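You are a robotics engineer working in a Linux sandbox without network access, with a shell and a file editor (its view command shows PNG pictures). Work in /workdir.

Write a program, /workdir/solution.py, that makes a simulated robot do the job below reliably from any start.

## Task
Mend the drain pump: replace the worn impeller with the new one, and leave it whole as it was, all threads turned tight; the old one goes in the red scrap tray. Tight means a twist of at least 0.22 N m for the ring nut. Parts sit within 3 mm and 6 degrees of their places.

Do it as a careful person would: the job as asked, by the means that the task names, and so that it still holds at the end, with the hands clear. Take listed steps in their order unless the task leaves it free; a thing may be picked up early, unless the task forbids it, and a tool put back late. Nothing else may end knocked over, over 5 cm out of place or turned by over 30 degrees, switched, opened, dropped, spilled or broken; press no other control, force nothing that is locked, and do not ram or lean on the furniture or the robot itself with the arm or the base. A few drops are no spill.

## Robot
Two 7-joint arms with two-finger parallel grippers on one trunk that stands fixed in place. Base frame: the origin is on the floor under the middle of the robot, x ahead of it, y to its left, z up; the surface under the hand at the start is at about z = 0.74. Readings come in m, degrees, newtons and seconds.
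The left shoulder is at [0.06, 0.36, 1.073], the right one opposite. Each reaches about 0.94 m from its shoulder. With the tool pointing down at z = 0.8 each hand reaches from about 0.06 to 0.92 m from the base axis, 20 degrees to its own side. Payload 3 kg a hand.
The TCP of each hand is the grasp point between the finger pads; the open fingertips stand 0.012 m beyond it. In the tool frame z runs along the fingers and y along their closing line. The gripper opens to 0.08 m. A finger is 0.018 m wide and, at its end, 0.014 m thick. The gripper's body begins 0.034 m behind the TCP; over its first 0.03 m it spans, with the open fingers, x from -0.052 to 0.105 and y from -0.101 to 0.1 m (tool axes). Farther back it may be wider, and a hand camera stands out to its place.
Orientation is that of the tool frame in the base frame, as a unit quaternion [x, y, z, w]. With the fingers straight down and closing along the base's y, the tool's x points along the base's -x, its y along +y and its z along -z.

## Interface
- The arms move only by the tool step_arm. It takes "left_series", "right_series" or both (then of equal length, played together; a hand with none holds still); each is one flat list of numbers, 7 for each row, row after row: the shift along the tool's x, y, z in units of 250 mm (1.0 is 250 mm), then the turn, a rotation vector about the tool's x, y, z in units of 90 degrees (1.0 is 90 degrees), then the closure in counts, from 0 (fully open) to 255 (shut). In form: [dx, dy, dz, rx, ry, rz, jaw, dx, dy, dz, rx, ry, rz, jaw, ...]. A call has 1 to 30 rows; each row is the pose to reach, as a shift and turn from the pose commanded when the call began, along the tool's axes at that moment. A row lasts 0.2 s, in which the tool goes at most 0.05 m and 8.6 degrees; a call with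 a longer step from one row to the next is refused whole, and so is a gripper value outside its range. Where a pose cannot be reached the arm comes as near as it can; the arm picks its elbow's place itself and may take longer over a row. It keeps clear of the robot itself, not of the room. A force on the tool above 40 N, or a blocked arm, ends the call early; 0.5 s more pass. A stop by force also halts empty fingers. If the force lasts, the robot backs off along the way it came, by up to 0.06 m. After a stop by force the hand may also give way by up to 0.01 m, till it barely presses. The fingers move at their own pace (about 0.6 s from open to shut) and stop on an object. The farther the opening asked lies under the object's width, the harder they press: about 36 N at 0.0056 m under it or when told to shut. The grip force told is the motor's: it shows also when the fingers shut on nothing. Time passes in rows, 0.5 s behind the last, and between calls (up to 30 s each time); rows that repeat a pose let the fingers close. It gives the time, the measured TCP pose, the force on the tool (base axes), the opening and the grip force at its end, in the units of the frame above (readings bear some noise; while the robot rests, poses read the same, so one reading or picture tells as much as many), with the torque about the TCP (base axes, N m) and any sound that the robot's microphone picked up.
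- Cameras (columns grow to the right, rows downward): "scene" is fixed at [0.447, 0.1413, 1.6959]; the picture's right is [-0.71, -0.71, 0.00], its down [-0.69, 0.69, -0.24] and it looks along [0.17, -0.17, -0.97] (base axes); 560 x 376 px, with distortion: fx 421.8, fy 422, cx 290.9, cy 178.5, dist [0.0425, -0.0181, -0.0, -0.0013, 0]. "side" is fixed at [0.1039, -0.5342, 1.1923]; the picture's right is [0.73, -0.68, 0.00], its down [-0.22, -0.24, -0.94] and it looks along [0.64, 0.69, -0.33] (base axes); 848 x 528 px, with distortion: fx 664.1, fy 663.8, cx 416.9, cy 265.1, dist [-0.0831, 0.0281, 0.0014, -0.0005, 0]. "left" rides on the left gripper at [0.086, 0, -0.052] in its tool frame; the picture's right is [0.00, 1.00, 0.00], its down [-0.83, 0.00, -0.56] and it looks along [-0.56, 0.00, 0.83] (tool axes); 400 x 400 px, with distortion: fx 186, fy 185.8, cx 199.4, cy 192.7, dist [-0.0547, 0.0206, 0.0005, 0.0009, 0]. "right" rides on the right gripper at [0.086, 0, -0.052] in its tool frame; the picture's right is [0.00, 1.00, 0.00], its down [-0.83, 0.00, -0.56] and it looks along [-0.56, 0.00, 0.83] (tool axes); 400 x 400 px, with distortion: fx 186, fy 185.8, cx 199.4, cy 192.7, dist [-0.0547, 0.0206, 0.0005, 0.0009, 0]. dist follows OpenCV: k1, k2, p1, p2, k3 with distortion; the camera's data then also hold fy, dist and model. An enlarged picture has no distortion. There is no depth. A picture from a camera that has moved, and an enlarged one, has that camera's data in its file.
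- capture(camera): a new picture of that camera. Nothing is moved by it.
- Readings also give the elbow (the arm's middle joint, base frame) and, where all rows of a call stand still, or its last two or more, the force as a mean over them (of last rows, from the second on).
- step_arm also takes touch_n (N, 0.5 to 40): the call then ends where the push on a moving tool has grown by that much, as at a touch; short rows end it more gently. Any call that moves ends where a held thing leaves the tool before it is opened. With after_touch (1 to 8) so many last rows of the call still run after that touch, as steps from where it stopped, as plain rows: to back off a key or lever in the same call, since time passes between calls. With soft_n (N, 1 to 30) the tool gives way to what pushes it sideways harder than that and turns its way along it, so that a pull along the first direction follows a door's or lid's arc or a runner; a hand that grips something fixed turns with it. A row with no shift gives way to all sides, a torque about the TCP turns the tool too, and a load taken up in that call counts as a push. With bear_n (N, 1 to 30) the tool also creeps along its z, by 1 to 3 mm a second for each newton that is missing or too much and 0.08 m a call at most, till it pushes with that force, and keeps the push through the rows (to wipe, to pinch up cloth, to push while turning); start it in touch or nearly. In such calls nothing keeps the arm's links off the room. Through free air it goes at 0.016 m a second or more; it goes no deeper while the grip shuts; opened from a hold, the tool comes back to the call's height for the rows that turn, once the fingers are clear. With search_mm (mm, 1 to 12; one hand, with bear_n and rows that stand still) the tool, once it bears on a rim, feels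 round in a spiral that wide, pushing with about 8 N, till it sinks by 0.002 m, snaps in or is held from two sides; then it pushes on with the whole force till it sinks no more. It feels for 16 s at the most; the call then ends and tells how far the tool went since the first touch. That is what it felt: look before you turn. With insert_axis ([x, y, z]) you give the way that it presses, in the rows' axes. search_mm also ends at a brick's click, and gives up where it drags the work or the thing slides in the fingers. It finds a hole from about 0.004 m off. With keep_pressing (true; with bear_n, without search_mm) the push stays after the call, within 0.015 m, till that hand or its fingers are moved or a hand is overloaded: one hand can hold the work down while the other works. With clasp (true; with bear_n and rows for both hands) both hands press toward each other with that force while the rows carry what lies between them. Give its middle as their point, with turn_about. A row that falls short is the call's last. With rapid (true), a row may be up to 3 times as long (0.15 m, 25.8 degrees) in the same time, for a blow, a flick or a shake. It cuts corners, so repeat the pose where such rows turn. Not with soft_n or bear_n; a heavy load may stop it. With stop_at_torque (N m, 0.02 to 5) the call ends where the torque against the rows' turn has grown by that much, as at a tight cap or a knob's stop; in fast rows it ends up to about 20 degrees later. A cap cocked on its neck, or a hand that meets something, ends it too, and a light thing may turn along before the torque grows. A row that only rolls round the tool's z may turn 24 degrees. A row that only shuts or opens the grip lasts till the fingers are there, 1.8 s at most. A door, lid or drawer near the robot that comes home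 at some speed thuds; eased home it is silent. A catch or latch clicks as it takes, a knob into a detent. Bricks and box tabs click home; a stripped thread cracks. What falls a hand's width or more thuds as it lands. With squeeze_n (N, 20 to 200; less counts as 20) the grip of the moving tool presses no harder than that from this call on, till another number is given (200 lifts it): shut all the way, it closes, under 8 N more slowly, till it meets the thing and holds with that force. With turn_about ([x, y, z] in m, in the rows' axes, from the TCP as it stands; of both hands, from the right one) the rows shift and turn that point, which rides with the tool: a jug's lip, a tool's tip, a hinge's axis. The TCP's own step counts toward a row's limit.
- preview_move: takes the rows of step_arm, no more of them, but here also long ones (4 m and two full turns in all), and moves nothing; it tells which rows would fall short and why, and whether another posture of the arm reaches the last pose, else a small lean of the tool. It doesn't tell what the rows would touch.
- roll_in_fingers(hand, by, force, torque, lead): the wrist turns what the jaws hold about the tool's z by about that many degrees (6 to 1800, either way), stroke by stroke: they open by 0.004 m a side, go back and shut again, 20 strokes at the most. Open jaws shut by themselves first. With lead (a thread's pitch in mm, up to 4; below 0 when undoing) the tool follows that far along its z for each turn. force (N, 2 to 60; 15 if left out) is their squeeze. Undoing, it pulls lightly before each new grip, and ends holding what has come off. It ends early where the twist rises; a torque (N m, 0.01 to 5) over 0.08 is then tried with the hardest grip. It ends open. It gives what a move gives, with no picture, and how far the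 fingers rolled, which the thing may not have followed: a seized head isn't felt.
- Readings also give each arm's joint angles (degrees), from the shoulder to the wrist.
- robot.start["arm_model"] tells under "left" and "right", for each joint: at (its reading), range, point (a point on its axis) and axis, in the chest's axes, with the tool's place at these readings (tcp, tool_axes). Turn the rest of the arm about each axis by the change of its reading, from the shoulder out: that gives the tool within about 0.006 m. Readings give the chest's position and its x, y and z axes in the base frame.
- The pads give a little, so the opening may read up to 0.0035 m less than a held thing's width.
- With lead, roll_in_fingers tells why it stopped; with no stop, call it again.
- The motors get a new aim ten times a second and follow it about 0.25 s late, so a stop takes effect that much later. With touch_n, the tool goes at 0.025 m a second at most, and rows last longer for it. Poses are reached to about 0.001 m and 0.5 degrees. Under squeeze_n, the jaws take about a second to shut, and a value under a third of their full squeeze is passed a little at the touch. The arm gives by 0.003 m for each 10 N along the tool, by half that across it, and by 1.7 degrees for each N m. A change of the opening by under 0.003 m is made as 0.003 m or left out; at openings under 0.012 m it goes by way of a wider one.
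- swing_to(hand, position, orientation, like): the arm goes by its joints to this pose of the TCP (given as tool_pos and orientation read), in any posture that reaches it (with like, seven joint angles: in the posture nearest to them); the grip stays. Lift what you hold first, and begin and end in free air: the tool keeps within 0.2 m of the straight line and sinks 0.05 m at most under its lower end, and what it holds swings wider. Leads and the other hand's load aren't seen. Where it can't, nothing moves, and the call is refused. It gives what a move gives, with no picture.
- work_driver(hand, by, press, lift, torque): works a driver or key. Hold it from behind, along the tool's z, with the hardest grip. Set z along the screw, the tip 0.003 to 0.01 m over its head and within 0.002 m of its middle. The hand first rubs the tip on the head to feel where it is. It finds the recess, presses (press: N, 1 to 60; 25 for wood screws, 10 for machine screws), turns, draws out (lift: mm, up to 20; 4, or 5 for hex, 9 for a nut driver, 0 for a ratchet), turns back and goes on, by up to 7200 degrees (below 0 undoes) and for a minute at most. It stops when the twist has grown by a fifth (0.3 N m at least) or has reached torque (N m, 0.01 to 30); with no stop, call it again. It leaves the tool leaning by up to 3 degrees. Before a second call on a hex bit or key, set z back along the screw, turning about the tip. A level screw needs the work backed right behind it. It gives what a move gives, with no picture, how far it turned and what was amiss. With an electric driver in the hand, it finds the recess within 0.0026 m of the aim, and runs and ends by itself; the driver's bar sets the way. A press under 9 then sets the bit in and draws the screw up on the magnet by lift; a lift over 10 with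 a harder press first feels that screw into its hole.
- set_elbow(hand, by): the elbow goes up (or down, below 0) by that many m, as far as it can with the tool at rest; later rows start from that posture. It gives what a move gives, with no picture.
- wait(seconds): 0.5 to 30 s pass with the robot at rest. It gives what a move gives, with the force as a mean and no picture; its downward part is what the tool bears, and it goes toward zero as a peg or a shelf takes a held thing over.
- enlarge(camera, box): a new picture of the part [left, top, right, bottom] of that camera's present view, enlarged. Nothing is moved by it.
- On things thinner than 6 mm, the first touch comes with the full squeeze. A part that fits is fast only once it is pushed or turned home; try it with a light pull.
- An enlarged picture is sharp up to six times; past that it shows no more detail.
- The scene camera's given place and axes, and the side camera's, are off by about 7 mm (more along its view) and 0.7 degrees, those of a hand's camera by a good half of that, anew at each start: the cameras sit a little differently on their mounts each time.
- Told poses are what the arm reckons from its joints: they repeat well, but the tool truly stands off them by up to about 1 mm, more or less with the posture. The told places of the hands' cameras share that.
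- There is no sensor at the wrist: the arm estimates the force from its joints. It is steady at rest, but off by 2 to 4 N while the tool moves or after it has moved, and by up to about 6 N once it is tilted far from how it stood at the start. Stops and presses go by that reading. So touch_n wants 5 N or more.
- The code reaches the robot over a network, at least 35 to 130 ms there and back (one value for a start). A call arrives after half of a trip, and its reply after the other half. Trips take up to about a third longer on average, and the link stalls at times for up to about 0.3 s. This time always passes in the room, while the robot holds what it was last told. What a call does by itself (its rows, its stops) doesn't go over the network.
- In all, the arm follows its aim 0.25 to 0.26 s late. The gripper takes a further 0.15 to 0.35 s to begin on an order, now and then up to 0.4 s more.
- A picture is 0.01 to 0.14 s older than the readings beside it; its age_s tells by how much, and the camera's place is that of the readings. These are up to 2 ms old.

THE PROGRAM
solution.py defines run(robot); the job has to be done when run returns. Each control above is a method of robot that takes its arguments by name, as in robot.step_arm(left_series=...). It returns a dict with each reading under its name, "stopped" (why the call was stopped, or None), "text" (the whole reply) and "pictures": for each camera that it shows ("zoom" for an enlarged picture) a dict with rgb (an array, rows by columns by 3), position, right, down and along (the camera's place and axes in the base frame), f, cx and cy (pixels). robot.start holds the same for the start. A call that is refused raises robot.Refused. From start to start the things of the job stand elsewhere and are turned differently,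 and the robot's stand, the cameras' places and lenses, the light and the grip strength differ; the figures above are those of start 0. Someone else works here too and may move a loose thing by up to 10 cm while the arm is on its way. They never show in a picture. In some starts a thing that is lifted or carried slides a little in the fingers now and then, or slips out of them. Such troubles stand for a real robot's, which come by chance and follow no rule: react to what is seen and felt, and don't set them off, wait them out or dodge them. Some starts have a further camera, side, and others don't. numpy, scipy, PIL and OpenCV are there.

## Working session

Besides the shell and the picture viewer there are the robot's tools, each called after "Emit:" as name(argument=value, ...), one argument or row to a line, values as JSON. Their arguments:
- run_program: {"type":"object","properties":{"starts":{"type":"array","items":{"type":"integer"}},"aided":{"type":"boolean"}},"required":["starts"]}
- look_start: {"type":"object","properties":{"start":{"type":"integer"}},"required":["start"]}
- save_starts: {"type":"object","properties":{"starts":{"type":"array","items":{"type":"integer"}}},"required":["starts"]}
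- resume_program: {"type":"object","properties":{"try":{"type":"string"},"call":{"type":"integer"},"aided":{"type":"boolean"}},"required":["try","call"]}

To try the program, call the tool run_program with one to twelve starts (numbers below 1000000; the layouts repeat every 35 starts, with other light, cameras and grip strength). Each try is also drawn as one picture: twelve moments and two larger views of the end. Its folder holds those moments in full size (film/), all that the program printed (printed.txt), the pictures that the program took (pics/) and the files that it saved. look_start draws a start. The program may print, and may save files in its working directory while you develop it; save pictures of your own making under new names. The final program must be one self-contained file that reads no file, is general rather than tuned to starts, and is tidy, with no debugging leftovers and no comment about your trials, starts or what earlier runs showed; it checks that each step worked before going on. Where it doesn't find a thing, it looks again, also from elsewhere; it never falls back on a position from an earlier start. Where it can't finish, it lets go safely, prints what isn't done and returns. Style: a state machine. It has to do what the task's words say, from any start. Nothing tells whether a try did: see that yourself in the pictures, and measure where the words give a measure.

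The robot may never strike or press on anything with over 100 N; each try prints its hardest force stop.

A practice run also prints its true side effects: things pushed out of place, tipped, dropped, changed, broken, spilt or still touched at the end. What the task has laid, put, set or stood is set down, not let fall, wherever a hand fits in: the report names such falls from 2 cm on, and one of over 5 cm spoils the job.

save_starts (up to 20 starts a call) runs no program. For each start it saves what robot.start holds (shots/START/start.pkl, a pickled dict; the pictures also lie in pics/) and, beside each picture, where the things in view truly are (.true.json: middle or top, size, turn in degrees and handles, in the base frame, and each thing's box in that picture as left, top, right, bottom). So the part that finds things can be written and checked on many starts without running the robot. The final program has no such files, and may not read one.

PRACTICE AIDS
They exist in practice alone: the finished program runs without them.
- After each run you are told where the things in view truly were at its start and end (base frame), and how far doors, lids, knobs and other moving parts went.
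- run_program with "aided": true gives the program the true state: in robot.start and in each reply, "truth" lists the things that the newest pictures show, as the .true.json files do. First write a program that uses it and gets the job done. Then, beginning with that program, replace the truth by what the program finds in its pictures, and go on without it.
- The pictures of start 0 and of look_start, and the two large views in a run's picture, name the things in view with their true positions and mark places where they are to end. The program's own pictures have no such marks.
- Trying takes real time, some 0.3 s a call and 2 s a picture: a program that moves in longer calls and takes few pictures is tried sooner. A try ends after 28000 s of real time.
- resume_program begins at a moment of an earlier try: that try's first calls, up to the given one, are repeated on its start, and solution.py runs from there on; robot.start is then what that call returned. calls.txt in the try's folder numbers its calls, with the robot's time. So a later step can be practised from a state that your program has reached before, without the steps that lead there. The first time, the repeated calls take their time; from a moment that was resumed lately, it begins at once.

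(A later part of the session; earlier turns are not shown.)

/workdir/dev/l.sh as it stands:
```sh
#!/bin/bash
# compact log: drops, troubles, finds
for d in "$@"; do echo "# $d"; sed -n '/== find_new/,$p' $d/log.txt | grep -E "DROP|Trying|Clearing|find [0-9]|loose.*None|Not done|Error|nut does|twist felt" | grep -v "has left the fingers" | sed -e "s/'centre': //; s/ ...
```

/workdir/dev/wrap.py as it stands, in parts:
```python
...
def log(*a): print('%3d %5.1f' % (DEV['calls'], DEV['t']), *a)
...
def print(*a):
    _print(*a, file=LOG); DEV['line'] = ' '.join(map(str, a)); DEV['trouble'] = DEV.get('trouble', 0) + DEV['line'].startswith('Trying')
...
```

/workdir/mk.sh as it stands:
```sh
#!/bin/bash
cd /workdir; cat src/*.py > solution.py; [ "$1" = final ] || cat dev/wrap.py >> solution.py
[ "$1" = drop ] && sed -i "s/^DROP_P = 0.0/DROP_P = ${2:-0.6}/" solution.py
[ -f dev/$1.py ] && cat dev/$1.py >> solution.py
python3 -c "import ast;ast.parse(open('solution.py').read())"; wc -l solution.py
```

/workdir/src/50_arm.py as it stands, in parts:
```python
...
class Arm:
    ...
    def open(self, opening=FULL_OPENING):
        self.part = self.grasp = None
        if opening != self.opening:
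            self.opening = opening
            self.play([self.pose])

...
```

Emit:
run_program(
  starts=[2122,2123,2124,2125,2126,2130,2131,2132,2133,2134,2117],
  aided=true,
)

```text
start 2122: the program ran to its end; ended at 535 s after 300 calls; force stops 0; side effects: none; picture: runs/029_start2122/film.png
truly, at the start (base frame, m): new impeller middle [0.843, -0.041, 0.77], turned -32.0 degrees; pump cover middle [0.755, -0.05, 0.834], turned -90.0 degrees; ring nut middle [0.755, -0.05, 0.819], turned -90.0 degrees; worn impeller middle [0.755, -0.05, 0.816], turned -90.0 degrees; pump scrap top [0.775, 0.165, 0.758], turned -90.0 degrees; red scrap tray middle [0.775, 0.165, 0.769], turned -90.0 degrees; drain pump body middle [0.755, -0.043, 0.787], turned -90.0 degrees; drain pump board middle [0.755, -0.05, 0.751], turned -90.0 degrees
truly, at the end (base frame, m): new impeller middle [0.755, -0.049, 0.816], turned -1.0 degrees; pump cover middle [0.755, -0.05, 0.834], turned -97.0 degrees; ring nut middle [0.755, -0.05, 0.819], turned 178.0 degrees; worn impeller middle [0.755, 0.163, 0.774], turned 179.0 degrees; pump scrap top [0.775, 0.165, 0.758], turned -90.0 degrees
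truly, parts that move: orange gun tape guide turns from 0 (shut) to 38 (open) degrees: -0.2 at the start, -0.2 to -0.2 on the way, -0.2 at the end
163 MB cpu 36 0 troubles; The pump has its new impeller and is closed tight; the worn

start 2123: the program ran to its end; ended at 540 s after 306 calls; force stops 0; side effects: none; picture: runs/029_start2123/film.png
truly, at the start (base frame, m): new impeller middle [0.779, -0.115, 0.77], turned 121.0 degrees; pump cover middle [0.705, -0.05, 0.834], turned -90.0 degrees; ring nut middle [0.705, -0.05, 0.819], turned -90.0 degrees; worn impeller middle [0.705, -0.05, 0.816], turned -90.0 degrees; pump scrap top [0.725, 0.165, 0.758], turned -90.0 degrees; red scrap tray middle [0.725, 0.165, 0.769], turned -90.0 degrees; drain pump body middle [0.705, -0.043, 0.787], turned -90.0 degrees; drain pump board middle [0.705, -0.05, 0.751], turned -90.0 degrees
truly, at the end (base frame, m): new impeller middle [0.705, -0.051, 0.816], turned 89.0 degrees; pump cover middle [0.704, -0.051, 0.834], turned -92.0 degrees; ring nut middle [0.705, -0.051, 0.819], turned 155.0 degrees; worn impeller middle [0.708, 0.167, 0.774], turned 166.0 degrees; pump scrap top [0.725, 0.165, 0.758], turned -90.0 degrees
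truly, parts that move: first clear tape length turns from 0 (shut) to 140 (open) degrees: -0 at the start, -0 to -0 on the way, -0 at the end; second clear tape length turns from 0 (shut) to 140 (open) degrees: 0 at the start, 0 to 0 on the way, 0 at the end; orange gun hub turns from 0 (shut) to 360 (open) degrees: -0 at the start, -0 to -0 on the way, -0 at the end
163 MB cpu 31 0 troubles; The pump has its new impeller and is closed tight; the worn

start 2124: the program ran to its end; ended at 529 s after 307 calls; force stops 0; side effects: none; picture: runs/029_start2124/film.png
truly, at the start (base frame, m): new impeller middle [0.694, -0.164, 0.77], turned 124.0 degrees; pump cover middle [0.655, -0.05, 0.834], turned -90.0 degrees; ring nut middle [0.655, -0.05, 0.819], turned -90.0 degrees; worn impeller middle [0.655, -0.05, 0.816], turned -90.0 degrees; pump scrap top [0.675, 0.165, 0.758], turned -90.0 degrees; red scrap tray middle [0.675, 0.165, 0.769], turned -90.0 degrees; drain pump body middle [0.655, -0.043, 0.787], turned -90.0 degrees; drain pump board middle [0.655, -0.05, 0.751], turned -90.0 degrees
truly, at the end (base frame, m): new impeller middle [0.655, -0.051, 0.816], turned 89.0 degrees; pump cover middle [0.655, -0.051, 0.834], turned -93.0 degrees; ring nut middle [0.655, -0.05, 0.819], turned 163.0 degrees; worn impeller middle [0.658, 0.168, 0.774], turned -165.0 degrees; pump scrap top [0.675, 0.165, 0.758], turned -90.0 degrees
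truly, parts that move: orange gun tape guide turns from 0 (shut) to 38 (open) degrees: -0.2 at the start, -0.2 to -0.2 on the way, -0.2 at the end; orange gun brake knob turns from 0 (shut) to 180 (open) degrees: 0 at the start, 0 to 0 on the way, 0 at the end; orange gun hub turns from 0 (shut) to 360 (open) degrees: -0 at the start, -0 to -0 on the way, -0 at the end; orange gun roller turns from 0 (shut) to 360 (open) degrees: -0 at the start, -0 to -0 on the way, -0 at the end
162 MB cpu 28 0 troubles; The pump has its new impeller and is closed tight; the worn

start 2125: the program ran to its end; ended at 502 s after 292 calls; force stops 0; side effects: none; picture: runs/029_start2125/film.png
truly, at the start (base frame, m): new impeller middle [0.637, -0.215, 0.77], turned 15.0 degrees; pump cover middle [0.655, -0.05, 0.834], turned -90.0 degrees; ring nut middle [0.655, -0.05, 0.819], turned -90.0 degrees; worn impeller middle [0.655, -0.05, 0.816], turned -90.0 degrees; pump scrap top [0.675, 0.165, 0.758], turned -90.0 degrees; red scrap tray middle [0.675, 0.165, 0.769], turned -90.0 degrees; drain pump body middle [0.655, -0.043, 0.787], turned -90.0 degrees; drain pump board middle [0.655, -0.05, 0.751], turned -90.0 degrees; clear tape roll middle [0.861, 0.447, 0.776], turned -66.0 degrees
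truly, at the end (base frame, m): new impeller middle [0.655, -0.05, 0.816], turned -1.0 degrees; pump cover middle [0.655, -0.05, 0.834], turned -93.0 degrees; ring nut middle [0.655, -0.05, 0.819], turned 158.0 degrees; worn impeller middle [0.677, 0.137, 0.774], turned -89.0 degrees; pump scrap top [0.675, 0.165, 0.758], turned -90.0 degrees
truly, parts that move: orange gun brake knob turns from 0 (shut) to 180 (open) degrees: 0 at the start, 0 to 0 on the way, 0 at the end; orange gun hub turns from 0 (shut) to 360 (open) degrees: -0 at the start, -0 to -0 on the way, -0 at the end; orange gun tape guide turns from 0 (shut) to 38 (open) degrees: -0.2 at the start, -0.2 to -0.2 on the way, -0.2 at the end; orange gun roller turns from 0 (shut) to 360 (open) degrees: -0 at the start, -0 to -0 on the way, -0 at the end
162 MB cpu 26 0 troubles; The pump has its new impeller and is closed tight; the worn

start 2126: the program ran to its end; ended at 705 s after 430 calls; force stops 0; side effects: none; picture: runs/029_start2126/film.png
truly, at the start (base frame, m): new impeller middle [0.849, -0.226, 0.77], turned 158.0 degrees; pump cover middle [0.805, -0.05, 0.834], turned -90.0 degrees; ring nut middle [0.805, -0.05, 0.819], turned -90.0 degrees; worn impeller middle [0.805, -0.05, 0.816], turned -90.0 degrees; pump scrap top [0.825, 0.165, 0.758], turned -90.0 degrees; drain pump body middle [0.805, -0.043, 0.787], turned -90.0 degrees
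truly, at the end (base frame, m): new impeller middle [0.805, -0.05, 0.816], turned 180.0 degrees; pump cover middle [0.804, -0.05, 0.834], turned -86.0 degrees; ring nut middle [0.805, -0.05, 0.819], turned -32.0 degrees; worn impeller middle [0.81, 0.163, 0.774], turned -75.0 degrees; pump scrap top [0.825, 0.165, 0.758], turned -90.0 degrees
truly, parts that move: orange gun tape guide turns from 0 (shut) to 38 (open) degrees: -0.2 at the start, -0.2 to -0.2 on the way, -0.2 at the end; orange gun hub turns from 0 (shut) to 360 (open) degrees: -0 at the start, -0 to -0 on the way, -0 at the end; orange gun roller turns from 0 (shut) to 360 (open) degrees: -0 at the start, -0 to -0 on the way, -0 at the end; first clear tape length turns from 0 (shut) to 140 (open) degrees: -0 at the start, -0 to -0 on the way, -0 at the end; second clear tape length turns from 0 (shut) to 140 (open) degrees: 0 at the start, 0 to 0 on the way, 0 at the end
167 MB cpu 37 1 troubles; The pump has its new impeller and is closed tight; the worn

start 2130: the program ran to its end; ended at 571 s after 323 calls; force stops 0; side effects: none; picture: runs/029_start2130/film.png
truly, at the start (base frame, m): new impeller middle [0.829, 0.062, 0.77], turned 159.0 degrees; pump cover middle [0.755, 0.0, 0.834], turned -90.0 degrees; ring nut middle [0.755, 0.0, 0.819], turned -90.0 degrees; worn impeller middle [0.755, 0.0, 0.816], turned -90.0 degrees; pump scrap top [0.775, 0.215, 0.758], turned -90.0 degrees; drain pump body middle [0.755, 0.007, 0.787], turned -90.0 degrees; drain pump board middle [0.755, 0.0, 0.751], turned -90.0 degrees; red scrap tray middle [0.775, 0.215, 0.769], turned -90.0 degrees
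truly, at the end (base frame, m): new impeller middle [0.755, 0.0, 0.816], turned 179.0 degrees; pump cover middle [0.755, 0.0, 0.834], turned -103.0 degrees; ring nut middle [0.755, 0.0, 0.819], turned 178.0 degrees; worn impeller middle [0.777, 0.213, 0.774], turned -60.0 degrees; pump scrap top [0.775, 0.215, 0.758], turned -90.0 degrees
truly, parts that move: orange gun tape guide turns from 0 (shut) to 38 (open) degrees: -0.2 at the start, -0.2 to -0.2 on the way, -0.2 at the end; orange gun brake knob turns from 0 (shut) to 180 (open) degrees: 0 at the start, 0 to 0 on the way, 0 at the end; orange gun hub turns from 0 (shut) to 360 (open) degrees: -0 at the start, -0 to -0 on the way, -0 at the end
168 MB cpu 39 1 troubles; The pump has its new impeller and is closed tight; the worn

start 2131: the program ran to its end; ended at 480 s after 281 calls; force stops 0; side effects: none; picture: runs/029_start2131/film.png
truly, at the start (base frame, m): new impeller middle [0.8, -0.244, 0.77], turned -114.0 degrees; pump cover middle [0.755, -0.1, 0.834], turned -90.0 degrees; ring nut middle [0.755, -0.1, 0.819], turned -90.0 degrees; worn impeller middle [0.755, -0.1, 0.816], turned -90.0 degrees; pump scrap top [0.775, 0.115, 0.758], turned -90.0 degrees; red scrap tray middle [0.775, 0.115, 0.769], turned -90.0 degrees; drain pump body middle [0.755, -0.093, 0.787], turned -90.0 degrees; drain pump board middle [0.755, -0.1, 0.751], turned -90.0 degrees
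truly, at the end (base frame, m): new impeller middle [0.755, -0.1, 0.816], turned -91.0 degrees; pump cover middle [0.755, -0.1, 0.834], turned -91.0 degrees; ring nut middle [0.755, -0.1, 0.819], turned -177.0 degrees; worn impeller middle [0.775, 0.121, 0.774], turned -162.0 degrees; pump scrap top [0.775, 0.115, 0.758], turned -90.0 degrees
truly, parts that move: first clear tape length turns from 0 (shut) to 140 (open) degrees: -0 at the start, -0 to -0 on the way, -0 at the end; orange gun tape guide turns from 0 (shut) to 38 (open) degrees: -0.2 at the start, -0.2 to -0.2 on the way, -0.2 at the end
164 MB cpu 28 0 troubles; The pump has its new impeller and is closed tight; the worn

start 2132: the program ran to its end; ended at 569 s after 304 calls; force stops 0; side effects: none; picture: runs/029_start2132/film.png
truly, at the start (base frame, m): new impeller middle [0.846, -0.222, 0.77], turned -87.0 degrees; pump cover middle [0.805, -0.1, 0.834], turned -90.0 degrees; ring nut middle [0.805, -0.1, 0.819], turned -90.0 degrees; worn impeller middle [0.805, -0.1, 0.816], turned -90.0 degrees; pump scrap top [0.825, 0.115, 0.758], turned -90.0 degrees; red scrap tray middle [0.825, 0.115, 0.769], turned -90.0 degrees; drain pump body middle [0.805, -0.093, 0.787], turned -90.0 degrees; drain pump board middle [0.805, -0.1, 0.751], turned -90.0 degrees
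truly, at the end (base frame, m): new impeller middle [0.805, -0.1, 0.816], turned -92.0 degrees; pump cover middle [0.805, -0.1, 0.834], turned -92.0 degrees; ring nut middle [0.805, -0.1, 0.819], turned -47.0 degrees; worn impeller middle [0.81, 0.116, 0.774], turned -150.0 degrees; pump scrap top [0.825, 0.115, 0.758], turned -90.0 degrees
truly, parts that move: orange gun tape guide turns from 0 (shut) to 38 (open) degrees: -0.2 at the start, -0.2 to -0.2 on the way, -0.2 at the end; orange gun brake knob turns from 0 (shut) to 180 (open) degrees: 0 at the start, 0 to 0 on the way, 0 at the end; orange gun roller turns from 0 (shut) to 360 (open) degrees: -0 at the start, -0 to -0 on the way, -0 at the end; orange gun hub turns from 0 (shut) to 360 (open) degrees: -0 at the start, -0 to -0 on the way, -0 at the end; first clear tape length turns from 0 (shut) to 140 (open) degrees: -0 at the start, -0 to -0 on the way, -0 at the end
162 MB cpu 41 0 troubles; The pump has its new impeller and is closed tight; the worn

start 2133: the program ran to its end; ended at 600 s after 379 calls; force stops 0; side effects: none; picture: runs/029_start2133/film.png
truly, at the start (base frame, m): new impeller middle [0.821, -0.167, 0.77], turned 148.0 degrees; pump cover middle [0.805, -0.05, 0.834], turned -90.0 degrees; ring nut middle [0.805, -0.05, 0.819], turned -90.0 degrees; worn impeller middle [0.805, -0.05, 0.816], turned -90.0 degrees; pump scrap top [0.825, 0.165, 0.758], turned -90.0 degrees; red scrap tray middle [0.825, 0.165, 0.769], turned -90.0 degrees
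truly, at the end (base frame, m): new impeller middle [0.805, -0.05, 0.816], turned 180.0 degrees; pump cover middle [0.805, -0.05, 0.834], turned -91.0 degrees; ring nut middle [0.805, -0.05, 0.819], turned -124.0 degrees; worn impeller middle [0.828, 0.164, 0.774], turned -76.0 degrees; pump scrap top [0.825, 0.165, 0.758], turned -90.0 degrees
truly, parts that move: orange gun tape guide turns from 0 (shut) to 38 (open) degrees: -0.2 at the start, -0.2 to -0.2 on the way, -0.2 at the end; orange gun hub turns from 0 (shut) to 360 (open) degrees: -0 at the start, -0 to -0 on the way, -0 at the end; orange gun roller turns from 0 (shut) to 360 (open) degrees: -0 at the start, -0 to -0 on the way, -0 at the end; first clear tape length turns from 0 (shut) to 140 (open) degrees: -0 at the start, -0 to -0 on the way, -0 at the end
166 MB cpu 33 0 troubles; The pump has its new impeller and is closed tight; the worn

start 2134: the program ran to its end; ended at 546 s after 303 calls; force stops 0; side effects: none; picture: runs/029_start2134/film.png
truly, at the start (base frame, m): new impeller middle [0.746, -0.279, 0.77], turned 117.0 degrees; pump cover middle [0.755, -0.05, 0.834], turned -90.0 degrees; ring nut middle [0.755, -0.05, 0.819], turned -90.0 degrees; worn impeller middle [0.755, -0.05, 0.816], turned -90.0 degrees; pump scrap top [0.775, 0.165, 0.758], turned -90.0 degrees; red scrap tray middle [0.775, 0.165, 0.769], turned -90.0 degrees
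truly, at the end (base frame, m): new impeller middle [0.755, -0.05, 0.816], turned 89.0 degrees; pump cover middle [0.755, -0.05, 0.834], turned -91.0 degrees; ring nut middle [0.755, -0.05, 0.819], turned -179.0 degrees; worn impeller middle [0.777, 0.162, 0.774], turned -61.0 degrees; pump scrap top [0.775, 0.165, 0.758], turned -90.0 degrees
truly, parts that move: orange gun brake knob turns from 0 (shut) to 180 (open) degrees: 0 at the start, 0 to 0 on the way, 0 at the end; orange gun hub turns from 0 (shut) to 360 (open) degrees: -0 at the start, -0 to -0 on the way, -0 at the end; orange gun tape guide turns from 0 (shut) to 38 (open) degrees: -0.2 at the start, -0.2 to -0.2 on the way, -0.2 at the end; orange gun roller turns from 0 (shut) to 360 (open) degrees: -0 at the start, -0 to -0 on the way, -0 at the end; first clear tape length turns from 0 (shut) to 140 (open) degrees: -0 at the start, -0 to -0 on the way, -0 at the end
168 MB cpu 35 0 troubles; The pump has its new impeller and is closed tight; the worn

start 2117: the program ran to its end; ended at 543 s after 311 calls; force stops 0; side effects: none; picture: runs/029_start2117/film.png
truly, at the start (base frame, m): new impeller middle [0.749, -0.258, 0.77], turned 0.0 degrees; pump cover middle [0.755, -0.05, 0.834], turned -90.0 degrees; ring nut middle [0.755, -0.05, 0.819], turned -90.0 degrees; worn impeller middle [0.755, -0.05, 0.816], turned -90.0 degrees; pump scrap top [0.775, 0.165, 0.758], turned -90.0 degrees; drain pump body middle [0.755, -0.043, 0.787], turned -90.0 degrees; red scrap tray middle [0.775, 0.165, 0.769], turned -90.0 degrees; drain pump board middle [0.755, -0.05, 0.751], turned -90.0 degrees
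truly, at the end (base frame, m): new impeller middle [0.755, -0.05, 0.816], turned -3.0 degrees; pump cover middle [0.754, -0.05, 0.834], turned -95.0 degrees; ring nut middle [0.755, -0.05, 0.819], turned 178.0 degrees; worn impeller middle [0.777, 0.163, 0.774], turned -61.0 degrees; pump scrap top [0.775, 0.165, 0.758], turned -90.0 degrees
truly, parts that move: orange gun tape guide turns from 0 (shut) to 38 (open) degrees: -0.2 at the start, -0.2 to -0.2 on the way, -0.2 at the end; orange gun roller turns from 0 (shut) to 360 (open) degrees: -0 at the start, -0 to -0 on the way, -0 at the end; first clear tape length turns from 0 (shut) to 140 (open) degrees: -0 at the start, -0 to -0 on the way, -0 at the end; second clear tape length turns from 0 (shut) to 140 (open) degrees: 0 at the start, 0 to 0 on the way, 0 at the end; third clear tape length turns from 0 (shut) to 140 (open) degrees: 0 at the start, 0 to 0 on the way, 0 at the end
168 MB cpu 35 0 troubles; The pump has its new impeller and is closed tight; the worn
```

```bash
cd /workdir && for s in 2126 2132 2133 2131; do echo "# $s"; sed -n '/== fit_cover/,$p' runs/029_start$s/log.txt | grep -v "feel left" | cut -c1-170 | sed 's/stopped in row//; s/(right hand)//; s/the commanded.*//'; done; dev/l.sh runs/029_start2126 runs/029_start2130; grep -h "grip " runs/029*/log.txt | awk '{for(i=1;i<NF;i++) if($i=="F") print $(i+1)}' | tr '\n' ' '
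```

```text
# 2126
302 487.7 == fit_cover -> fit_nut
306 495.1 loose 27 ring nut at [ 728.  -172.4  760.9] err [-1.9 -0.1 -1.3] yaw 0/-9 tilt 0.0/0 0.61 
312 503.2 grip right ring nut w 58.0 F 30 [ 728.3 -173.2  770.5] twist 32 tilt 4
316 507.2 held 28 ring nut change [0.1 0.5 0.4] [-0.6  0.1  0.2] err [-1.3 -0.4 -1.7] yaw 65/-19 tilt 0.5/0 m 0.55 0.54 0.53 0.52
317 507.2 pump 29 [801.9 -51.3 820.6]  m 0.49
322 518.4 home at -2.6
326 522.1 pump 30 [802.4 -51.  820.6] ring nut rise 5.8 err [-1.4  0.1 -0.9] yaw 65/-19 tilt 1.0/0 m 0.63 0.62 0.63 0.63
326 522.1 == fit_nut -> tighten
329 524.5 pump 31 [802.3 -52.4 820.6] ring nut rise 5.5 err [-1.4 -1.2 -1.2] yaw 65/-19 tilt 1.5/0 m 0.63 0.59 0.59 0.59
336 536.2    stop {'stop_at_torque': 0.3}  7 : the torque grew by the amount asked; 
341 542.2 twist felt 0.01 at twist -14 -77.0
379 618.4 pump 32 [802.4 -50.8 820.6] ring nut rise 1.1 err [-2.4  0.3 -0.6] yaw 0/14 tilt 0.9/0 m 0.60 0.57 0.57 0.57
391 642.2    stop {'stop_at_torque': 0.3}  7 : the torque grew by the amount asked; 
396 648.0 twist felt -0.13 at twist -20 -140.0
410 678.6    stop {'stop_at_torque': 0.3}  10 : the torque grew by the amount asked; 
415 684.3 twist felt 0.52 at twist -36 -32.0
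419 690.5    stop {'stop_at_torque': 0.3}  2 : the torque grew by the amount asked; 
424 696.6 twist felt 0.79 at twist 28 -32.0
427 698.7 pump 33 [802.5 -50.5 820.6] ring nut rise -1.7 err [-2.3 -0.5 -0.4] yaw 0/-32 tilt 0.7/0 m 0.61 0.61 0.61 0.60
427 698.7 == tighten -> inspect
430 704.4 seeds 34 [[808.0, 158.0], [878.0, 146.0], [858.0, 218.0]] true {'centre': [0.81, 0.163, 0.774], 'tilt': 0}
430 704.4 == inspect -> done
The pump has its new impeller and is closed tight; the worn one is in the tray.
# 2132
214 391.4 == fit_cover -> fit_nut
218 397.9 loose 25 ring nut at [715.4   2.7 760.5] err [-1.1 -1.  -1.6] yaw 0/-26 tilt 0.0/0 0.58 
224 406.7 grip right ring nut w 58.3 F 22 [714.7   3.  770.1] twist -17 tilt 0
228 411.1 held 26 ring nut change [-0.1 -0.6  0.4] [0.1 0.  0.2] err [-0.3 -0.6 -2.1] yaw 155/-36 tilt 0.4/0 m 0.60 0.61 0.57 0.53
229 411.1 pump 27 [ 803.9 -102.   820.3]  m 0.47
234 422.8 home at -2.3
238 426.9 pump 28 [ 804.4 -101.9  820.3] ring nut rise 5.0 err [-0.5 -0.6 -2. ] yaw 155/-35 tilt 0.7/0 m 0.54 0.64 0.64 0.64
238 426.9 == fit_nut -> tighten
241 429.5 pump 29 [ 804.4 -101.9  820.3] ring nut rise 5.2 err [-0.6 -0.6 -1.8] yaw 155/-35 tilt 0.7/0 m 0.57 0.60 0.60 0.60
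267 497.6 pump 30 [ 805.  -101.6  820.3] ring nut rise 0.2 err [-0.1 -0.4 -1.9] yaw -0/4 tilt 0.3/0 m 0.56 0.54 0.55 0.55
284 540.5    stop {'stop_at_torque': 0.3}  11 : the torque grew by the amount asked; 
289 546.7 twist felt 0.43 at twist 1 -46.0
293 553.4    stop {'stop_at_torque': 0.3}  2 : the torque grew by the amount asked; 
298 559.6 twist felt 0.44 at twist 69 -47.0
301 563.4 pump 31 [ 804.8 -101.2  820.3] ring nut rise -2.2 err [-0.2 -1.1 -1.2] yaw 0/-47 tilt 0.4/0 m 0.56 0.58 0.58 0.59
301 563.4 == tighten -> inspect
304 569.0 seeds 32 [[806.0, 115.0], [878.0, 155.0], [803.0, 173.0], [881.0, 93.0], [798.0, 53.0]] true {'centre': [0.81, 0.116, 0.774], 'tilt': 0}
304 569.0 == inspect -> done
The pump has its new impeller and is closed tight; the worn one is in the tray.
# 2133
249 386.4 == fit_cover -> fit_nut
253 392.1 loose 22 ring nut at [ 731.1 -171.1  761.3] err [ 0.3  0.8 -1. ] yaw -0/-102 tilt 0.0/0 0.53 
258 399.5 grip right ring nut w 58.2 F 24 [ 730.5 -171.8  771.6] twist 24 tilt 4
262 403.5 held 23 ring nut change [0.4 0.  0. ] [-0.2 -0.   0.4] err [ 1.1  0.2 -0.8] yaw 64/-113 tilt 0.4/0 m 0.54 0.54 0.53 0.50
263 403.5 pump 24 [806.2 -49.2 819.5]  m 0.48
268 414.6 home at -0.4
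272 417.9 pump 25 [805.9 -49.2 819.5] ring nut rise 7.0 err [-0.2  0.9 -0.8] yaw 65/-112 tilt 0.3/0 m 0.59 0.27 0.55 0.55
272 417.9 == fit_nut -> tighten
275 420.1 pump 26 [806.  -49.5 819.5] ring nut rise 6.8 err [ 0.   0.6 -1. ] yaw 65/-112 tilt 0.4/0 m 0.58 0.28 0.57 0.57
282 431.0    stop {'stop_at_torque': 0.3}  6 : the torque grew by the amount asked; 
287 436.8 twist felt 0.05 at twist -10 -168.0
315 495.3    stop {'stop_at_torque': 0.3}  8 : the torque grew by the amount asked; 
320 501.1 twist felt 0.00 at twist -16 42.0
324 510.3    stop {'stop_at_torque': 0.3}  11 : the torque grew by the amount asked; 
329 516.1 twist felt 0.06 at twist -48 -51.0
332 519.4 pump 27 [806.1 -49.5 819.5] ring nut rise 2.2 err [ 0.1  0.6 -0.6] yaw -0/-51 tilt 0.2/0 m 0.55 0.54 0.54 0.54
359 573.2    stop {'stop_at_torque': 0.3}  11 : the torque grew by the amount asked; 
364 579.0 twist felt 0.42 at twist -38 -124.0
368 585.4    stop {'stop_at_torque': 0.3}  2 : the torque grew by the amount asked; 
373 591.2 twist felt 0.54 at twist 26 -124.0
376 593.9 pump 28 [805.6 -49.3 819.5] ring nut rise -0.6 err [ 0.6  0.7 -0.4] yaw 0/-124 tilt 0.1/0 m 0.55 0.51 0.51 0.51
376 593.9 == tighten -> inspect
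379 599.5 seeds 29 [[825.0, 163.0], [840.0, 223.0]] true {'centre': [0.828, 0.164, 0.774], 'tilt': 0}
379 599.5 == inspect -> done
The pump has its new impeller and is closed tight; the worn one is in the tray.
# 2131
188 302.7 == fit_cover -> fit_nut
192 307.2 loose 22 ring nut at [ 661.3 -195.4  761.5] err [ 0.6  0.5 -1.4] yaw -0/-174 tilt 0.0/0 0.61 
198 315.4 grip right ring nut w 58.2 F 22 [ 661.3 -195.7  771.5] twist -3 tilt 0
202 319.4 held 23 ring nut change [ 0.   0.1 -0.4] [-0.2 -0.1 -0. ] err [ 0.7  0.5 -0.4] yaw 174/-165 tilt 0.5/0 m 0.56 0.57 0.56 0.56
203 319.4 pump 24 [755.4 -99.2 819.1]  m 0.52
208 330.6 home at 0.0
212 333.7 pump 25 [755.5 -99.1 819.1] ring nut rise 7.4 err [-0.5  0.8 -0.8] yaw 173/-166 tilt 0.3/0 m 0.66 0.26 0.58 0.58
212 333.7 == fit_nut -> tighten
215 335.6 pump 26 [755.7 -99.1 819.1] ring nut rise 7.6 err [-0.3  0.8 -0.6] yaw 173/-166 tilt 0.3/0 m 0.63 0.24 0.59 0.59
232 380.1    stop {'stop_at_torque': 0.3}  8 : the torque grew by the amount asked; 
237 385.8 twist felt -0.02 at twist 17 144.0
245 402.5 pump 27 [757.2 -99.5 819.1] ring nut rise 2.5 err [ 1.9  0.6 -1.6] yaw -1/-26 tilt 1.1/0 m 0.54 0.47 0.47 0.48
261 449.1    stop {'stop_at_torque': 0.3}  22 : the torque grew by the amount asked; 
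266 455.7 twist felt 0.47 at twist -97 -177.0
270 464.6    stop {'stop_at_torque': 0.3}  2 : the torque grew by the amount asked; 
275 470.9 twist felt 0.48 at twist 68 -177.0
278 474.7 pump 28 [756.  -99.8 819.1] ring nut rise -0.4 err [ 0.8  0.2 -0.6] yaw -1/-177 tilt 0.4/0 m 0.57 0.57 0.57 0.57
278 474.7 == tighten -> inspect
281 479.9 seeds 29 [[774.0, 119.0], [749.0, 179.0], [832.0, 121.0], [814.0, 179.0], [772.0, 54.0]] true {'centre': [0.775, 0.121, 0.774], 'tilt': 0}
281 479.9 == inspect -> done
The pump has its new impeller and is closed tight; the worn one is in the tray.
# runs/029_start2126
257 427.1 find 18 new impeller at [ 825.8 -129.5 766.6] err [-2. -0.2 -0.3] tilt 0.0/0 0.62 0.60 
341 542.2 twist felt 0.01 at twist -14 -77.0
396 648.0 twist felt -0.13 at twist -20 -140.0
415 684.3 twist felt 0.52 at twist -36 -32.0
424 696.6 twist felt 0.79 at twist 28 -32.0
# runs/029_start2130
210 362.2 find 21 cover at [ 767.6 -112.2 765.3] err [-0.7 0.4 0.4] tilt 0.0/0 0.55 0.62 
308 549.0 twist felt 0.41 at twist 4 179.0
317 561.7 twist felt 0.73 at twist 69 178.0
36 37 37 37 37 36 38 38 38 38 39 38 38 34 34 34 34 34 34 37 38 37 37 37 37 33 33 34 32 33 33 31 31 31 31 31 32 30 41 41 41 41 40 41 41 22 22 22 22 22 22 22 22 22 22 22 22 24 24 24 24 24 24 38 38 38 38 38 38 
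```

```bash
cd /workdir && cat > dev/s1.py <<'E'
import glob,re,sys,numpy as np
np.set_printoptions(precision=1,suppress=True,linewidth=200)
for r in sorted(f for g in sys.argv[1:] for f in glob.glob('runs/%s/log.txt'%g)):
    L=open(r).read().split('\n'); num=lambda s:np.array([float(x) for x in re.findall(r'-?\d+\.\d*',s)])
    cal=[l[l.index('calib'):] for l in L if 'calib' in l]
    if not cal: continue
    g=lambda k:np.array([num(l.split('err ')[1].split(']')[0]) for l in L if ' '+k+' ' in l[:18] and 'err [' in l]).reshape(-1,3)
    home=[float(l.split()[-1]) for l in L if 'home at' in l]
    if home: print(r[5:-8],cal[0][6],num(cal[0])[:3].round(),'m',num(cal[0])[-1],'pump',g('pump').mean(0),'held',g('held').mean(0),'loose',g('loose').mean(0),'home',home)
E
python3 dev/s1.py '02[789]*'; for s in 2126 2130; do grep -B7 -A3 "Trying" runs/029_start$s/log.txt | cut -c1-180; done
```

```text
027_start2106 r [ 655. -100.  820.] m 0.62 pump [0.6 0.3 0.3] held [ 0.4  0.4 -0. ] loose [ 0.7  0.6 -0.2] home [-0.4, -0.7, -0.1]
027_start2109 l [705.  50. 819.] m 0.61 pump [1.2 0.4 0.2] held [0.9 0.5 0.6] loose [ 1.   0.3 -0.4] home [0.4, 1.3, 1.7]
027_start2115 r [705. -51. 819.] m 0.53 pump [-0.1 -0.4 -0.6] held [-0.  -0.2 -0.5] loose [-0.2 -0.1 -0.7] home [0.3, 0.0, -0.3]
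028_start2103 r [ 755. -150.  819.] m 0.56 pump [-0.6  0.7 -1.3] held [-0.3  1.  -1.2] loose [-0.3  0.9 -1.5] home [-0.0, -0.5, -0.4]
028_start2116 l [705.  50. 820.] m 0.59 pump [-0.6  0.3 -0. ] held [-0.4 -0.1 -0.2] loose [-0.3  0.3 -0.4] home [-0.2, -0.6, -0.8]
028_start2117 r [755. -50. 819.] m 0.61 pump [-0.  -0.3 -0.3] held [-0.2 -0.2 -0.6] loose [ 0.3 -0.1 -0.6] home [0.7, 0.1, 0.6]
028_start2118 r [754. -99. 820.] m 0.57 pump [-0.3  0.5  0.1] held [-0.3  0.8  0.3] loose [-0.2  1.  -0.5] home [0.2, -0.0, 0.1]
028_start2119 r [ 705. -100.  819.] m 0.56 pump [ 0.   0.8 -0.7] held [ 0.6  0.6 -0.7] loose [ 0.2  0.9 -1.2] home [-0.0, 0.1, -0.6]
028_start2120 r [ 705. -100.  820.] m 0.51 pump [ 0.3  0.5 -0.4] held [-0.   0.5 -0.6] loose [ 0.3  0.2 -0.5] home [-0.3, -0.5, -0.6]
028_start2121 r [705. -50. 820.] m 0.54 pump [0.  0.7 0.5] held [0.4 0.6 0.4] loose [0.1 0.9 0.2] home [-0.2, -0.7, -0.2]
028_start2129 r [ 756. -100.  820.] m 0.64 pump [ 0.7  0.2 -0.3] held [ 1.3 -0.1 -0.3] loose [ 0.9  0.1 -0.1] home [-0.3, -0.6, -0.7]
029_start2117 r [755. -50. 819.] m 0.6 pump [-0.3 -0.2  0.2] held [-0.  -0.   0.1] loose [-0.   0.1 -0.5] home [-0.4, 0.2, 0.2]
029_start2122 r [756. -50. 820.] m 0.61 pump [0.3 1.2 1.1] held [0.7 1.3 1.1] loose [0.7 1.6 0.5] home [2.1, 0.4, 0.7]
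029_start2123 r [705. -51. 820.] m 0.61 pump [-0.  -0.5 -0.6] held [ 0.4 -0.4 -0.9] loose [-0.3 -0.6 -0.8] home [-0.4, -0.6, -1.1]
029_start2124 r [654. -50. 820.] m 0.62 pump [-0.4  0.   0. ] held [-0.4  0.6  0. ] loose [-0.7  0.6 -0.3] home [-0.1, 0.1, 0.1]
029_start2125 r [655. -51. 820.] m 0.64 pump [ 0.4 -0.5 -0.2] held [ 0.3 -0.2 -0.6] loose [ 0.3 -0.5 -0.4] home [-0.5, -0.7, -0.6]
029_start2126 r [804. -50. 821.] m 0.6 pump [-1.8 -0.5 -0.3] held [-1.1 -0.2 -0.9] loose [-1.5 -0.4 -0.3] home [-1.8, -1.8, -2.6]
029_start2130 r [754.   0. 819.] m 0.61 pump [-0.4  0.2 -0.1] held [-0.7  0.1  0.1] loose [-0.4  0.2 -0.6] home [0.1, 0.3, -0.1]
029_start2131 r [ 755. -100.  819.] m 0.63 pump [ 0.4  0.7 -0.6] held [ 0.5  0.6 -0.4] loose [ 0.5  0.7 -0.8] home [0.0, -0.0, 0.0]
029_start2132 r [ 805. -100.  820.] m 0.66 pump [-0.4 -0.9 -1.3] held [ 0.  -0.9 -1.9] loose [-1.2 -1.4 -1. ] home [-2.4, -2.0, -2.3]
029_start2133 r [806. -50. 820.] m 0.57 pump [ 0.2  0.3 -0.4] held [ 0.9  0.3 -0.6] loose [ 1.   0.7 -0.7] home [-0.3, -0.8, -0.4]
029_start2134 r [755. -51. 819.] m 0.64 pump [0.6 0.2 0. ] held [0.5 0.1 0.3] loose [ 1.1  0.5 -0.5] home [2.5, 1.4, 0.9]
228 386.8 feel left 2.3 F [0.0, -0.5, 1.5]
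231 388.9 loose 14 worn impeller at [809.7 164.2 779.7] err [ 1.2 -0.1  0.9] yaw 16/-75 tilt 0.0/0 0.61 
231 388.9 == scrap_worn -> fit_new
237 399.9 loose 15 new impeller at [ 847.3 -226.1  769.5] err [-2.5 -0.3  0.2] yaw 69/158 tilt 0.0/0 0.57 
240 404.5 feel left 0.4 F [0.5, 1.7, 1.2]
243 407.4 grip right new impeller w 12.8 F 31 [ 845.8 -226.7  789.6] twist 10 tilt 4
245 410.1    stop {} stopped in row 5 (right hand): the held thing left the tool; the commanded pose is now the measured one []
Trying to fit the new impeller: the new impeller has left the fingers.
250 417.6 tray [-0.7 -1. ] 0
250 417.6 seeds 16 [[826.0, -129.0], [818.0, -44.0], [683.0, 221.0], [681.0, 163.0], [686.0, -347.0]] true {'centre': [0.827, -0.128, 0.77], 'tilt': 0}
257 427.1 find 18 new impeller at [ 825.8 -129.5  766.6] err [-2.  -0.2 -0.3] yaw -3/176 tilt 0.0/0 0.62 0.60 
181 319.4 home at 0.1
185 322.8 pump 17 [754.2   0.3 819.3] new impeller rise 0.6 err [ 0.1  0.2 -0.2] yaw 90/-179 tilt 0.3/0 m 0.63 0.52 0.53 0.53
185 322.8 == fit_new -> fit_cover
190 332.7 loose 18 cover at [ 769.9 -120.2  773.3] err [-0.7  1.  -0.8] yaw 0/-105 tilt 0.0/0 0.61 
193 337.4 feel left 1.3 F [0.5, 0.5, 1.9]
196 341.1 grip right cover w 27.3 F 40 [ 770.4 -119.7  781.5] twist 21 tilt 0
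198 343.6    stop {} stopped in row 5 (right hand): the held thing left the tool; the commanded pose is now the measured one []
Trying to put the cover back: the cover has left the fingers.
203 352.4 tray [-1.9 -1.7] 0
203 352.4 seeds 19 [[768.0, -112.0], [790.0, -5.0], [888.0, 213.0], [740.0, 38.0], [590.0, 253.0]] true {'centre': [0.766, -0.113, 0.774], 'tilt': 0}
210 362.2 find 21 cover at [ 767.6 -112.2  765.3] err [-0.7  0.4  0.4] yaw 0/-102 tilt 0.0/0 0.55 0.62 
```

```bash
cd /workdir && ./mk.sh drop 0.6
```

```text
1661 solution.py
```

Emit:
run_program(
  starts=[1062,2161,2167,2144,2151,2164,2138,2157],
  aided=true,
)

```text
start 1062: the program ran to its end; ended at 655 s after 372 calls; force stops 0; side effects: none; picture: runs/030_start1062/film.png
truly, at the start (base frame, m): new impeller middle [0.778, -0.21, 0.77], turned -114.0 degrees; pump cover middle [0.705, -0.1, 0.834], turned -90.0 degrees; ring nut middle [0.705, -0.1, 0.819], turned -90.0 degrees; worn impeller middle [0.705, -0.1, 0.816], turned -90.0 degrees; pump scrap top [0.725, 0.115, 0.758], turned -90.0 degrees; red scrap tray middle [0.725, 0.115, 0.769], turned -90.0 degrees; drain pump body middle [0.705, -0.093, 0.787], turned -90.0 degrees; drain pump board middle [0.705, -0.1, 0.751], turned -90.0 degrees
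truly, at the end (base frame, m): new impeller middle [0.704, -0.101, 0.816], turned -91.0 degrees; pump cover middle [0.704, -0.101, 0.834], turned -12.0 degrees; ring nut middle [0.705, -0.1, 0.819], turned -46.0 degrees; worn impeller middle [0.72, 0.113, 0.774], turned -149.0 degrees; pump scrap top [0.725, 0.115, 0.758], turned -90.0 degrees
truly, parts that move: orange gun tape guide turns from 0 (shut) to 38 (open) degrees: -0.2 at the start, -0.2 to -0.2 on the way, -0.2 at the end; orange gun roller turns from 0 (shut) to 360 (open) degrees: -0 at the start, -0 to -0 on the way, -0 at the end; orange gun brake knob turns from 0 (shut) to 180 (open) degrees: 0 at the start, 0 to 0 on the way, 0 at the end; orange gun hub turns from 0 (shut) to 360 (open) degrees: -0 at the start, -0 to -0 on the way, -0 at the end
161 MB cpu 40 5 troubles; The pump has its new impeller and is closed tight; the worn

start 2161: the program ran to its end; ended at 750 s after 457 calls; force stops 0; side effects: none; picture: runs/030_start2161/film.png
truly, at the start (base frame, m): new impeller middle [0.849, -0.226, 0.77], turned 158.0 degrees; pump cover middle [0.805, -0.05, 0.834], turned -90.0 degrees; ring nut middle [0.805, -0.05, 0.819], turned -90.0 degrees; worn impeller middle [0.805, -0.05, 0.816], turned -90.0 degrees; pump scrap top [0.825, 0.165, 0.758], turned -90.0 degrees; drain pump body middle [0.805, -0.043, 0.787], turned -90.0 degrees; drain pump board middle [0.805, -0.05, 0.751], turned -90.0 degrees
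truly, at the end (base frame, m): new impeller middle [0.805, -0.05, 0.816], turned 180.0 degrees; pump cover middle [0.805, -0.05, 0.834], turned -46.0 degrees; ring nut middle [0.805, -0.05, 0.819], turned 156.0 degrees; worn impeller middle [0.805, 0.166, 0.774], turned -78.0 degrees; pump scrap top [0.825, 0.165, 0.758], turned -90.0 degrees
truly, parts that move: orange gun tape guide turns from 0 (shut) to 38 (open) degrees: -0.2 at the start, -0.2 to -0.2 on the way, -0.2 at the end; orange gun brake knob turns from 0 (shut) to 180 (open) degrees: 0 at the start, 0 to 0 on the way, 0 at the end; orange gun hub turns from 0 (shut) to 360 (open) degrees: -0 at the start, -0 to -0 on the way, -0 at the end; orange gun roller turns from 0 (shut) to 360 (open) degrees: -0 at the start, -0 to -0 on the way, -0 at the end; first clear tape length turns from 0 (shut) to 140 (open) degrees: -0 at the start, -0 to -0 on the way, -0 at the end; second clear tape length turns from 0 (shut) to 140 (open) degrees: 0 at the start, 0 to 0 on the way, 0 at the end
168 MB cpu 46 4 troubles; The pump has its new impeller and is closed tight; the worn

start 2167: the program ran to its end; ended at 716 s after 404 calls; force stops 0; side effects: none; picture: runs/030_start2167/film.png
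truly, at the start (base frame, m): new impeller middle [0.846, -0.222, 0.77], turned -87.0 degrees; pump cover middle [0.805, -0.1, 0.834], turned -90.0 degrees; ring nut middle [0.805, -0.1, 0.819], turned -90.0 degrees; worn impeller middle [0.805, -0.1, 0.816], turned -90.0 degrees; pump scrap top [0.825, 0.115, 0.758], turned -90.0 degrees; red scrap tray middle [0.825, 0.115, 0.769], turned -90.0 degrees; drain pump body middle [0.805, -0.093, 0.787], turned -90.0 degrees
truly, at the end (base frame, m): new impeller middle [0.805, -0.1, 0.816], turned -91.0 degrees; pump cover middle [0.805, -0.1, 0.834], turned -93.0 degrees; ring nut middle [0.805, -0.1, 0.819], turned 176.0 degrees; worn impeller middle [0.827, 0.113, 0.774], turned -29.0 degrees; pump scrap top [0.825, 0.115, 0.758], turned -90.0 degrees
truly, parts that move: orange gun tape guide turns from 0 (shut) to 38 (open) degrees: -0.2 at the start, -0.2 to -0.2 on the way, -0.2 at the end; orange gun brake knob turns from 0 (shut) to 180 (open) degrees: 0 at the start, 0 to 0 on the way, 0 at the end; orange gun roller turns from 0 (shut) to 360 (open) degrees: -0 at the start, -0 to -0 on the way, -0 at the end; orange gun hub turns from 0 (shut) to 360 (open) degrees: -0 at the start, -0 to -0 on the way, -0 at the end; first clear tape length turns from 0 (shut) to 140 (open) degrees: -0 at the start, -0 to -0 on the way, -0 at the end
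224 MB cpu 86 4 troubles; The pump has its new impeller and is closed tight; the worn

start 2144: the program ran to its end; ended at 577 s after 328 calls; force stops 0; side effects: none; picture: runs/030_start2144/film.png
truly, at the start (base frame, m): new impeller middle [0.692, -0.081, 0.77], turned -99.0 degrees; pump cover middle [0.705, 0.05, 0.834], turned -90.0 degrees; ring nut middle [0.705, 0.05, 0.819], turned -90.0 degrees; worn impeller middle [0.705, 0.05, 0.816], turned -90.0 degrees; pump scrap top [0.725, 0.265, 0.758], turned -90.0 degrees; drain pump body middle [0.705, 0.057, 0.787], turned -90.0 degrees; drain pump board middle [0.705, 0.05, 0.751], turned -90.0 degrees; red scrap tray middle [0.725, 0.265, 0.769], turned -90.0 degrees; orange tape gun middle [0.906, -0.405, 0.782], turned 0.0 degrees; orange gun brake knob middle [0.868, -0.495, 0.823], turned to 0.0 degrees (shut 0.0, open 180.0)
truly, at the end (base frame, m): new impeller middle [0.705, 0.05, 0.816], turned -91.0 degrees; pump cover middle [0.704, 0.05, 0.834], turned -75.0 degrees; ring nut middle [0.705, 0.05, 0.819], turned 131.0 degrees; worn impeller middle [0.725, 0.265, 0.774], turned 0.0 degrees; pump scrap top [0.725, 0.265, 0.758], turned -90.0 degrees
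truly, parts that move: orange gun brake knob turns from 0 (shut) to 180 (open) degrees: 0 at the start, 0 to 0 on the way, 0 at the end; orange gun tape guide turns from 0 (shut) to 38 (open) degrees: -0.2 at the start, -0.2 to -0.2 on the way, -0.2 at the end; orange gun roller turns from 0 (shut) to 360 (open) degrees: -0 at the start, -0 to -0 on the way, -0 at the end
163 MB cpu 36 2 troubles; The pump has its new impeller and is closed tight; the worn

start 2151: the program ran to its end; ended at 627 s after 364 calls; force stops 0; side effects: pump worn was dropped, not set down; picture: runs/030_start2151/film.png
truly, at the start (base frame, m): new impeller middle [0.695, -0.151, 0.77], turned -161.0 degrees; pump cover middle [0.705, 0.05, 0.834], turned -90.0 degrees; ring nut middle [0.705, 0.05, 0.819], turned -90.0 degrees; worn impeller middle [0.705, 0.05, 0.816], turned -90.0 degrees; pump scrap top [0.725, 0.265, 0.758], turned -90.0 degrees; red scrap tray middle [0.725, 0.265, 0.769], turned -90.0 degrees; drain pump body middle [0.705, 0.057, 0.787], turned -90.0 degrees; drain pump board middle [0.705, 0.05, 0.751], turned -90.0 degrees; orange gun brake knob middle [0.904, -0.39, 0.823], turned to 0.0 degrees (shut 0.0, open 180.0); orange tape gun middle [0.947, -0.303, 0.782], turned -3.0 degrees
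truly, at the end (base frame, m): new impeller middle [0.705, 0.05, 0.816], turned 180.0 degrees; pump cover middle [0.706, 0.05, 0.834], turned -74.0 degrees; ring nut middle [0.705, 0.05, 0.819], turned 145.0 degrees; worn impeller middle [0.698, 0.278, 0.774], turned -133.0 degrees; pump scrap top [0.725, 0.265, 0.758], turned -90.0 degrees
truly, parts that move: orange gun brake knob turns from 0 (shut) to 180 (open) degrees: 0 at the start, 0 to 0 on the way, 0 at the end; orange gun hub turns from 0 (shut) to 360 (open) degrees: -0 at the start, -0 to -0 on the way, -0 at the end; orange gun tape guide turns from 0 (shut) to 38 (open) degrees: -0.2 at the start, -0.2 to -0.2 on the way, -0.2 at the end; orange gun roller turns from 0 (shut) to 360 (open) degrees: -0 at the start, -0 to -0 on the way, -0 at the end; orange gun wiper turns from -20 (shut) to 50 (open) degrees: 0 at the start, 0 to 0 on the way, 0 at the end
167 MB cpu 33 3 troubles; The pump has its new impeller and is closed tight; the worn

start 2164: the program ran to its end; ended at 728 s after 409 calls; force stops 0; side effects: none; picture: runs/030_start2164/film.png
truly, at the start (base frame, m): new impeller middle [0.847, -0.092, 0.77], turned -48.0 degrees; pump cover middle [0.755, -0.1, 0.834], turned -90.0 degrees; ring nut middle [0.755, -0.1, 0.819], turned -90.0 degrees; worn impeller middle [0.755, -0.1, 0.816], turned -90.0 degrees; pump scrap top [0.775, 0.115, 0.758], turned -90.0 degrees; red scrap tray middle [0.775, 0.115, 0.769], turned -90.0 degrees; drain pump body middle [0.755, -0.093, 0.787], turned -90.0 degrees
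truly, at the end (base frame, m): new impeller middle [0.755, -0.1, 0.816], turned -92.0 degrees; pump cover middle [0.755, -0.1, 0.834], turned -89.0 degrees; ring nut middle [0.755, -0.1, 0.819], turned 177.0 degrees; worn impeller middle [0.783, 0.121, 0.774], turned -151.0 degrees; pump scrap top [0.775, 0.115, 0.758], turned -90.0 degrees
truly, parts that move: orange gun tape guide turns from 0 (shut) to 38 (open) degrees: -0.2 at the start, -0.2 to -0.2 on the way, -0.2 at the end; orange gun brake knob turns from 0 (shut) to 180 (open) degrees: 0 at the start, 0 to 0 on the way, 0 at the end; orange gun hub turns from 0 (shut) to 360 (open) degrees: -0 at the start, -0 to -0 on the way, -0 at the end; orange gun roller turns from 0 (shut) to 360 (open) degrees: -0 at the start, -0 to -0 on the way, -0 at the end; first clear tape length turns from 0 (shut) to 140 (open) degrees: -0 at the start, -0 to -0 on the way, -0 at the end; second clear tape length turns from 0 (shut) to 140 (open) degrees: 0 at the start, 0 to 0 on the way, 0 at the end; third clear tape length turns from 0 (shut) to 140 (open) degrees: 0 at the start, 0 to 0 on the way, 0 at the end
224 MB cpu 99 5 troubles; The pump has its new impeller and is closed tight; the worn

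start 2138: the program ran to its end; ended at 810 s after 439 calls; force stops 0; side effects: none; picture: runs/030_start2138/film.png
truly, at the start (base frame, m): new impeller middle [0.734, -0.3, 0.77], turned -56.0 degrees; pump cover middle [0.755, -0.15, 0.834], turned -90.0 degrees; ring nut middle [0.755, -0.15, 0.819], turned -90.0 degrees; worn impeller middle [0.755, -0.15, 0.816], turned -90.0 degrees; pump scrap top [0.775, 0.065, 0.758], turned -90.0 degrees; red scrap tray middle [0.775, 0.065, 0.769], turned -90.0 degrees; drain pump body middle [0.755, -0.143, 0.787], turned -90.0 degrees; drain pump board middle [0.755, -0.15, 0.751], turned -90.0 degrees
truly, at the end (base frame, m): new impeller middle [0.756, -0.15, 0.816], turned -1.0 degrees; pump cover middle [0.756, -0.15, 0.834], turned -17.0 degrees; ring nut middle [0.755, -0.15, 0.819], turned -55.0 degrees; worn impeller middle [0.778, 0.066, 0.774], turned -92.0 degrees; pump scrap top [0.775, 0.065, 0.758], turned -90.0 degrees
truly, parts that move: orange gun brake knob turns from 0 (shut) to 180 (open) degrees: 0 at the start, 0 to 0 on the way, 0 at the end; orange gun tape guide turns from 0 (shut) to 38 (open) degrees: -0.2 at the start, -0.2 to -0.2 on the way, -0.2 at the end; orange gun hub turns from 0 (shut) to 360 (open) degrees: -0 at the start, -0 to -0 on the way, -0 at the end; first clear tape length turns from 0 (shut) to 140 (open) degrees: -0 at the start, -0 to -0 on the way, -0 at the end; second clear tape length turns from 0 (shut) to 140 (open) degrees: 0 at the start, 0 to 0 on the way, 0 at the end; third clear tape length turns from 0 (shut) to 140 (open) degrees: 0 at the start, 0 to 0 on the way, 0 at the end
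163 MB cpu 126 4 troubles; The pump has its new impeller and is closed tight; the worn

start 2157: the program ran to its end; ended at 441 s after 257 calls; force stops 0; side effects: none; picture: runs/030_start2157/film.png
truly, at the start (base frame, m): new impeller middle [0.843, -0.041, 0.77], turned -32.0 degrees; pump cover middle [0.755, -0.05, 0.834], turned -90.0 degrees; ring nut middle [0.755, -0.05, 0.819], turned -90.0 degrees; worn impeller middle [0.755, -0.05, 0.816], turned -90.0 degrees; pump scrap top [0.775, 0.165, 0.758], turned -90.0 degrees; red scrap tray middle [0.775, 0.165, 0.769], turned -90.0 degrees; drain pump body middle [0.755, -0.043, 0.787], turned -90.0 degrees; drain pump board middle [0.755, -0.05, 0.751], turned -90.0 degrees
truly, at the end (base frame, m): new impeller middle [0.843, -0.041, 0.77], turned -32.0 degrees; pump cover middle [0.775, -0.172, 0.774], turned -104.0 degrees; ring nut middle [0.683, -0.172, 0.762], turned -174.0 degrees; worn impeller middle [0.802, 0.205, 0.772], turned 81.0 degrees; pump scrap top [0.775, 0.165, 0.758], turned -90.0 degrees
167 MB cpu 56 10 troubles; Not done: put the worn impeller in the tray; fit the new imp
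```

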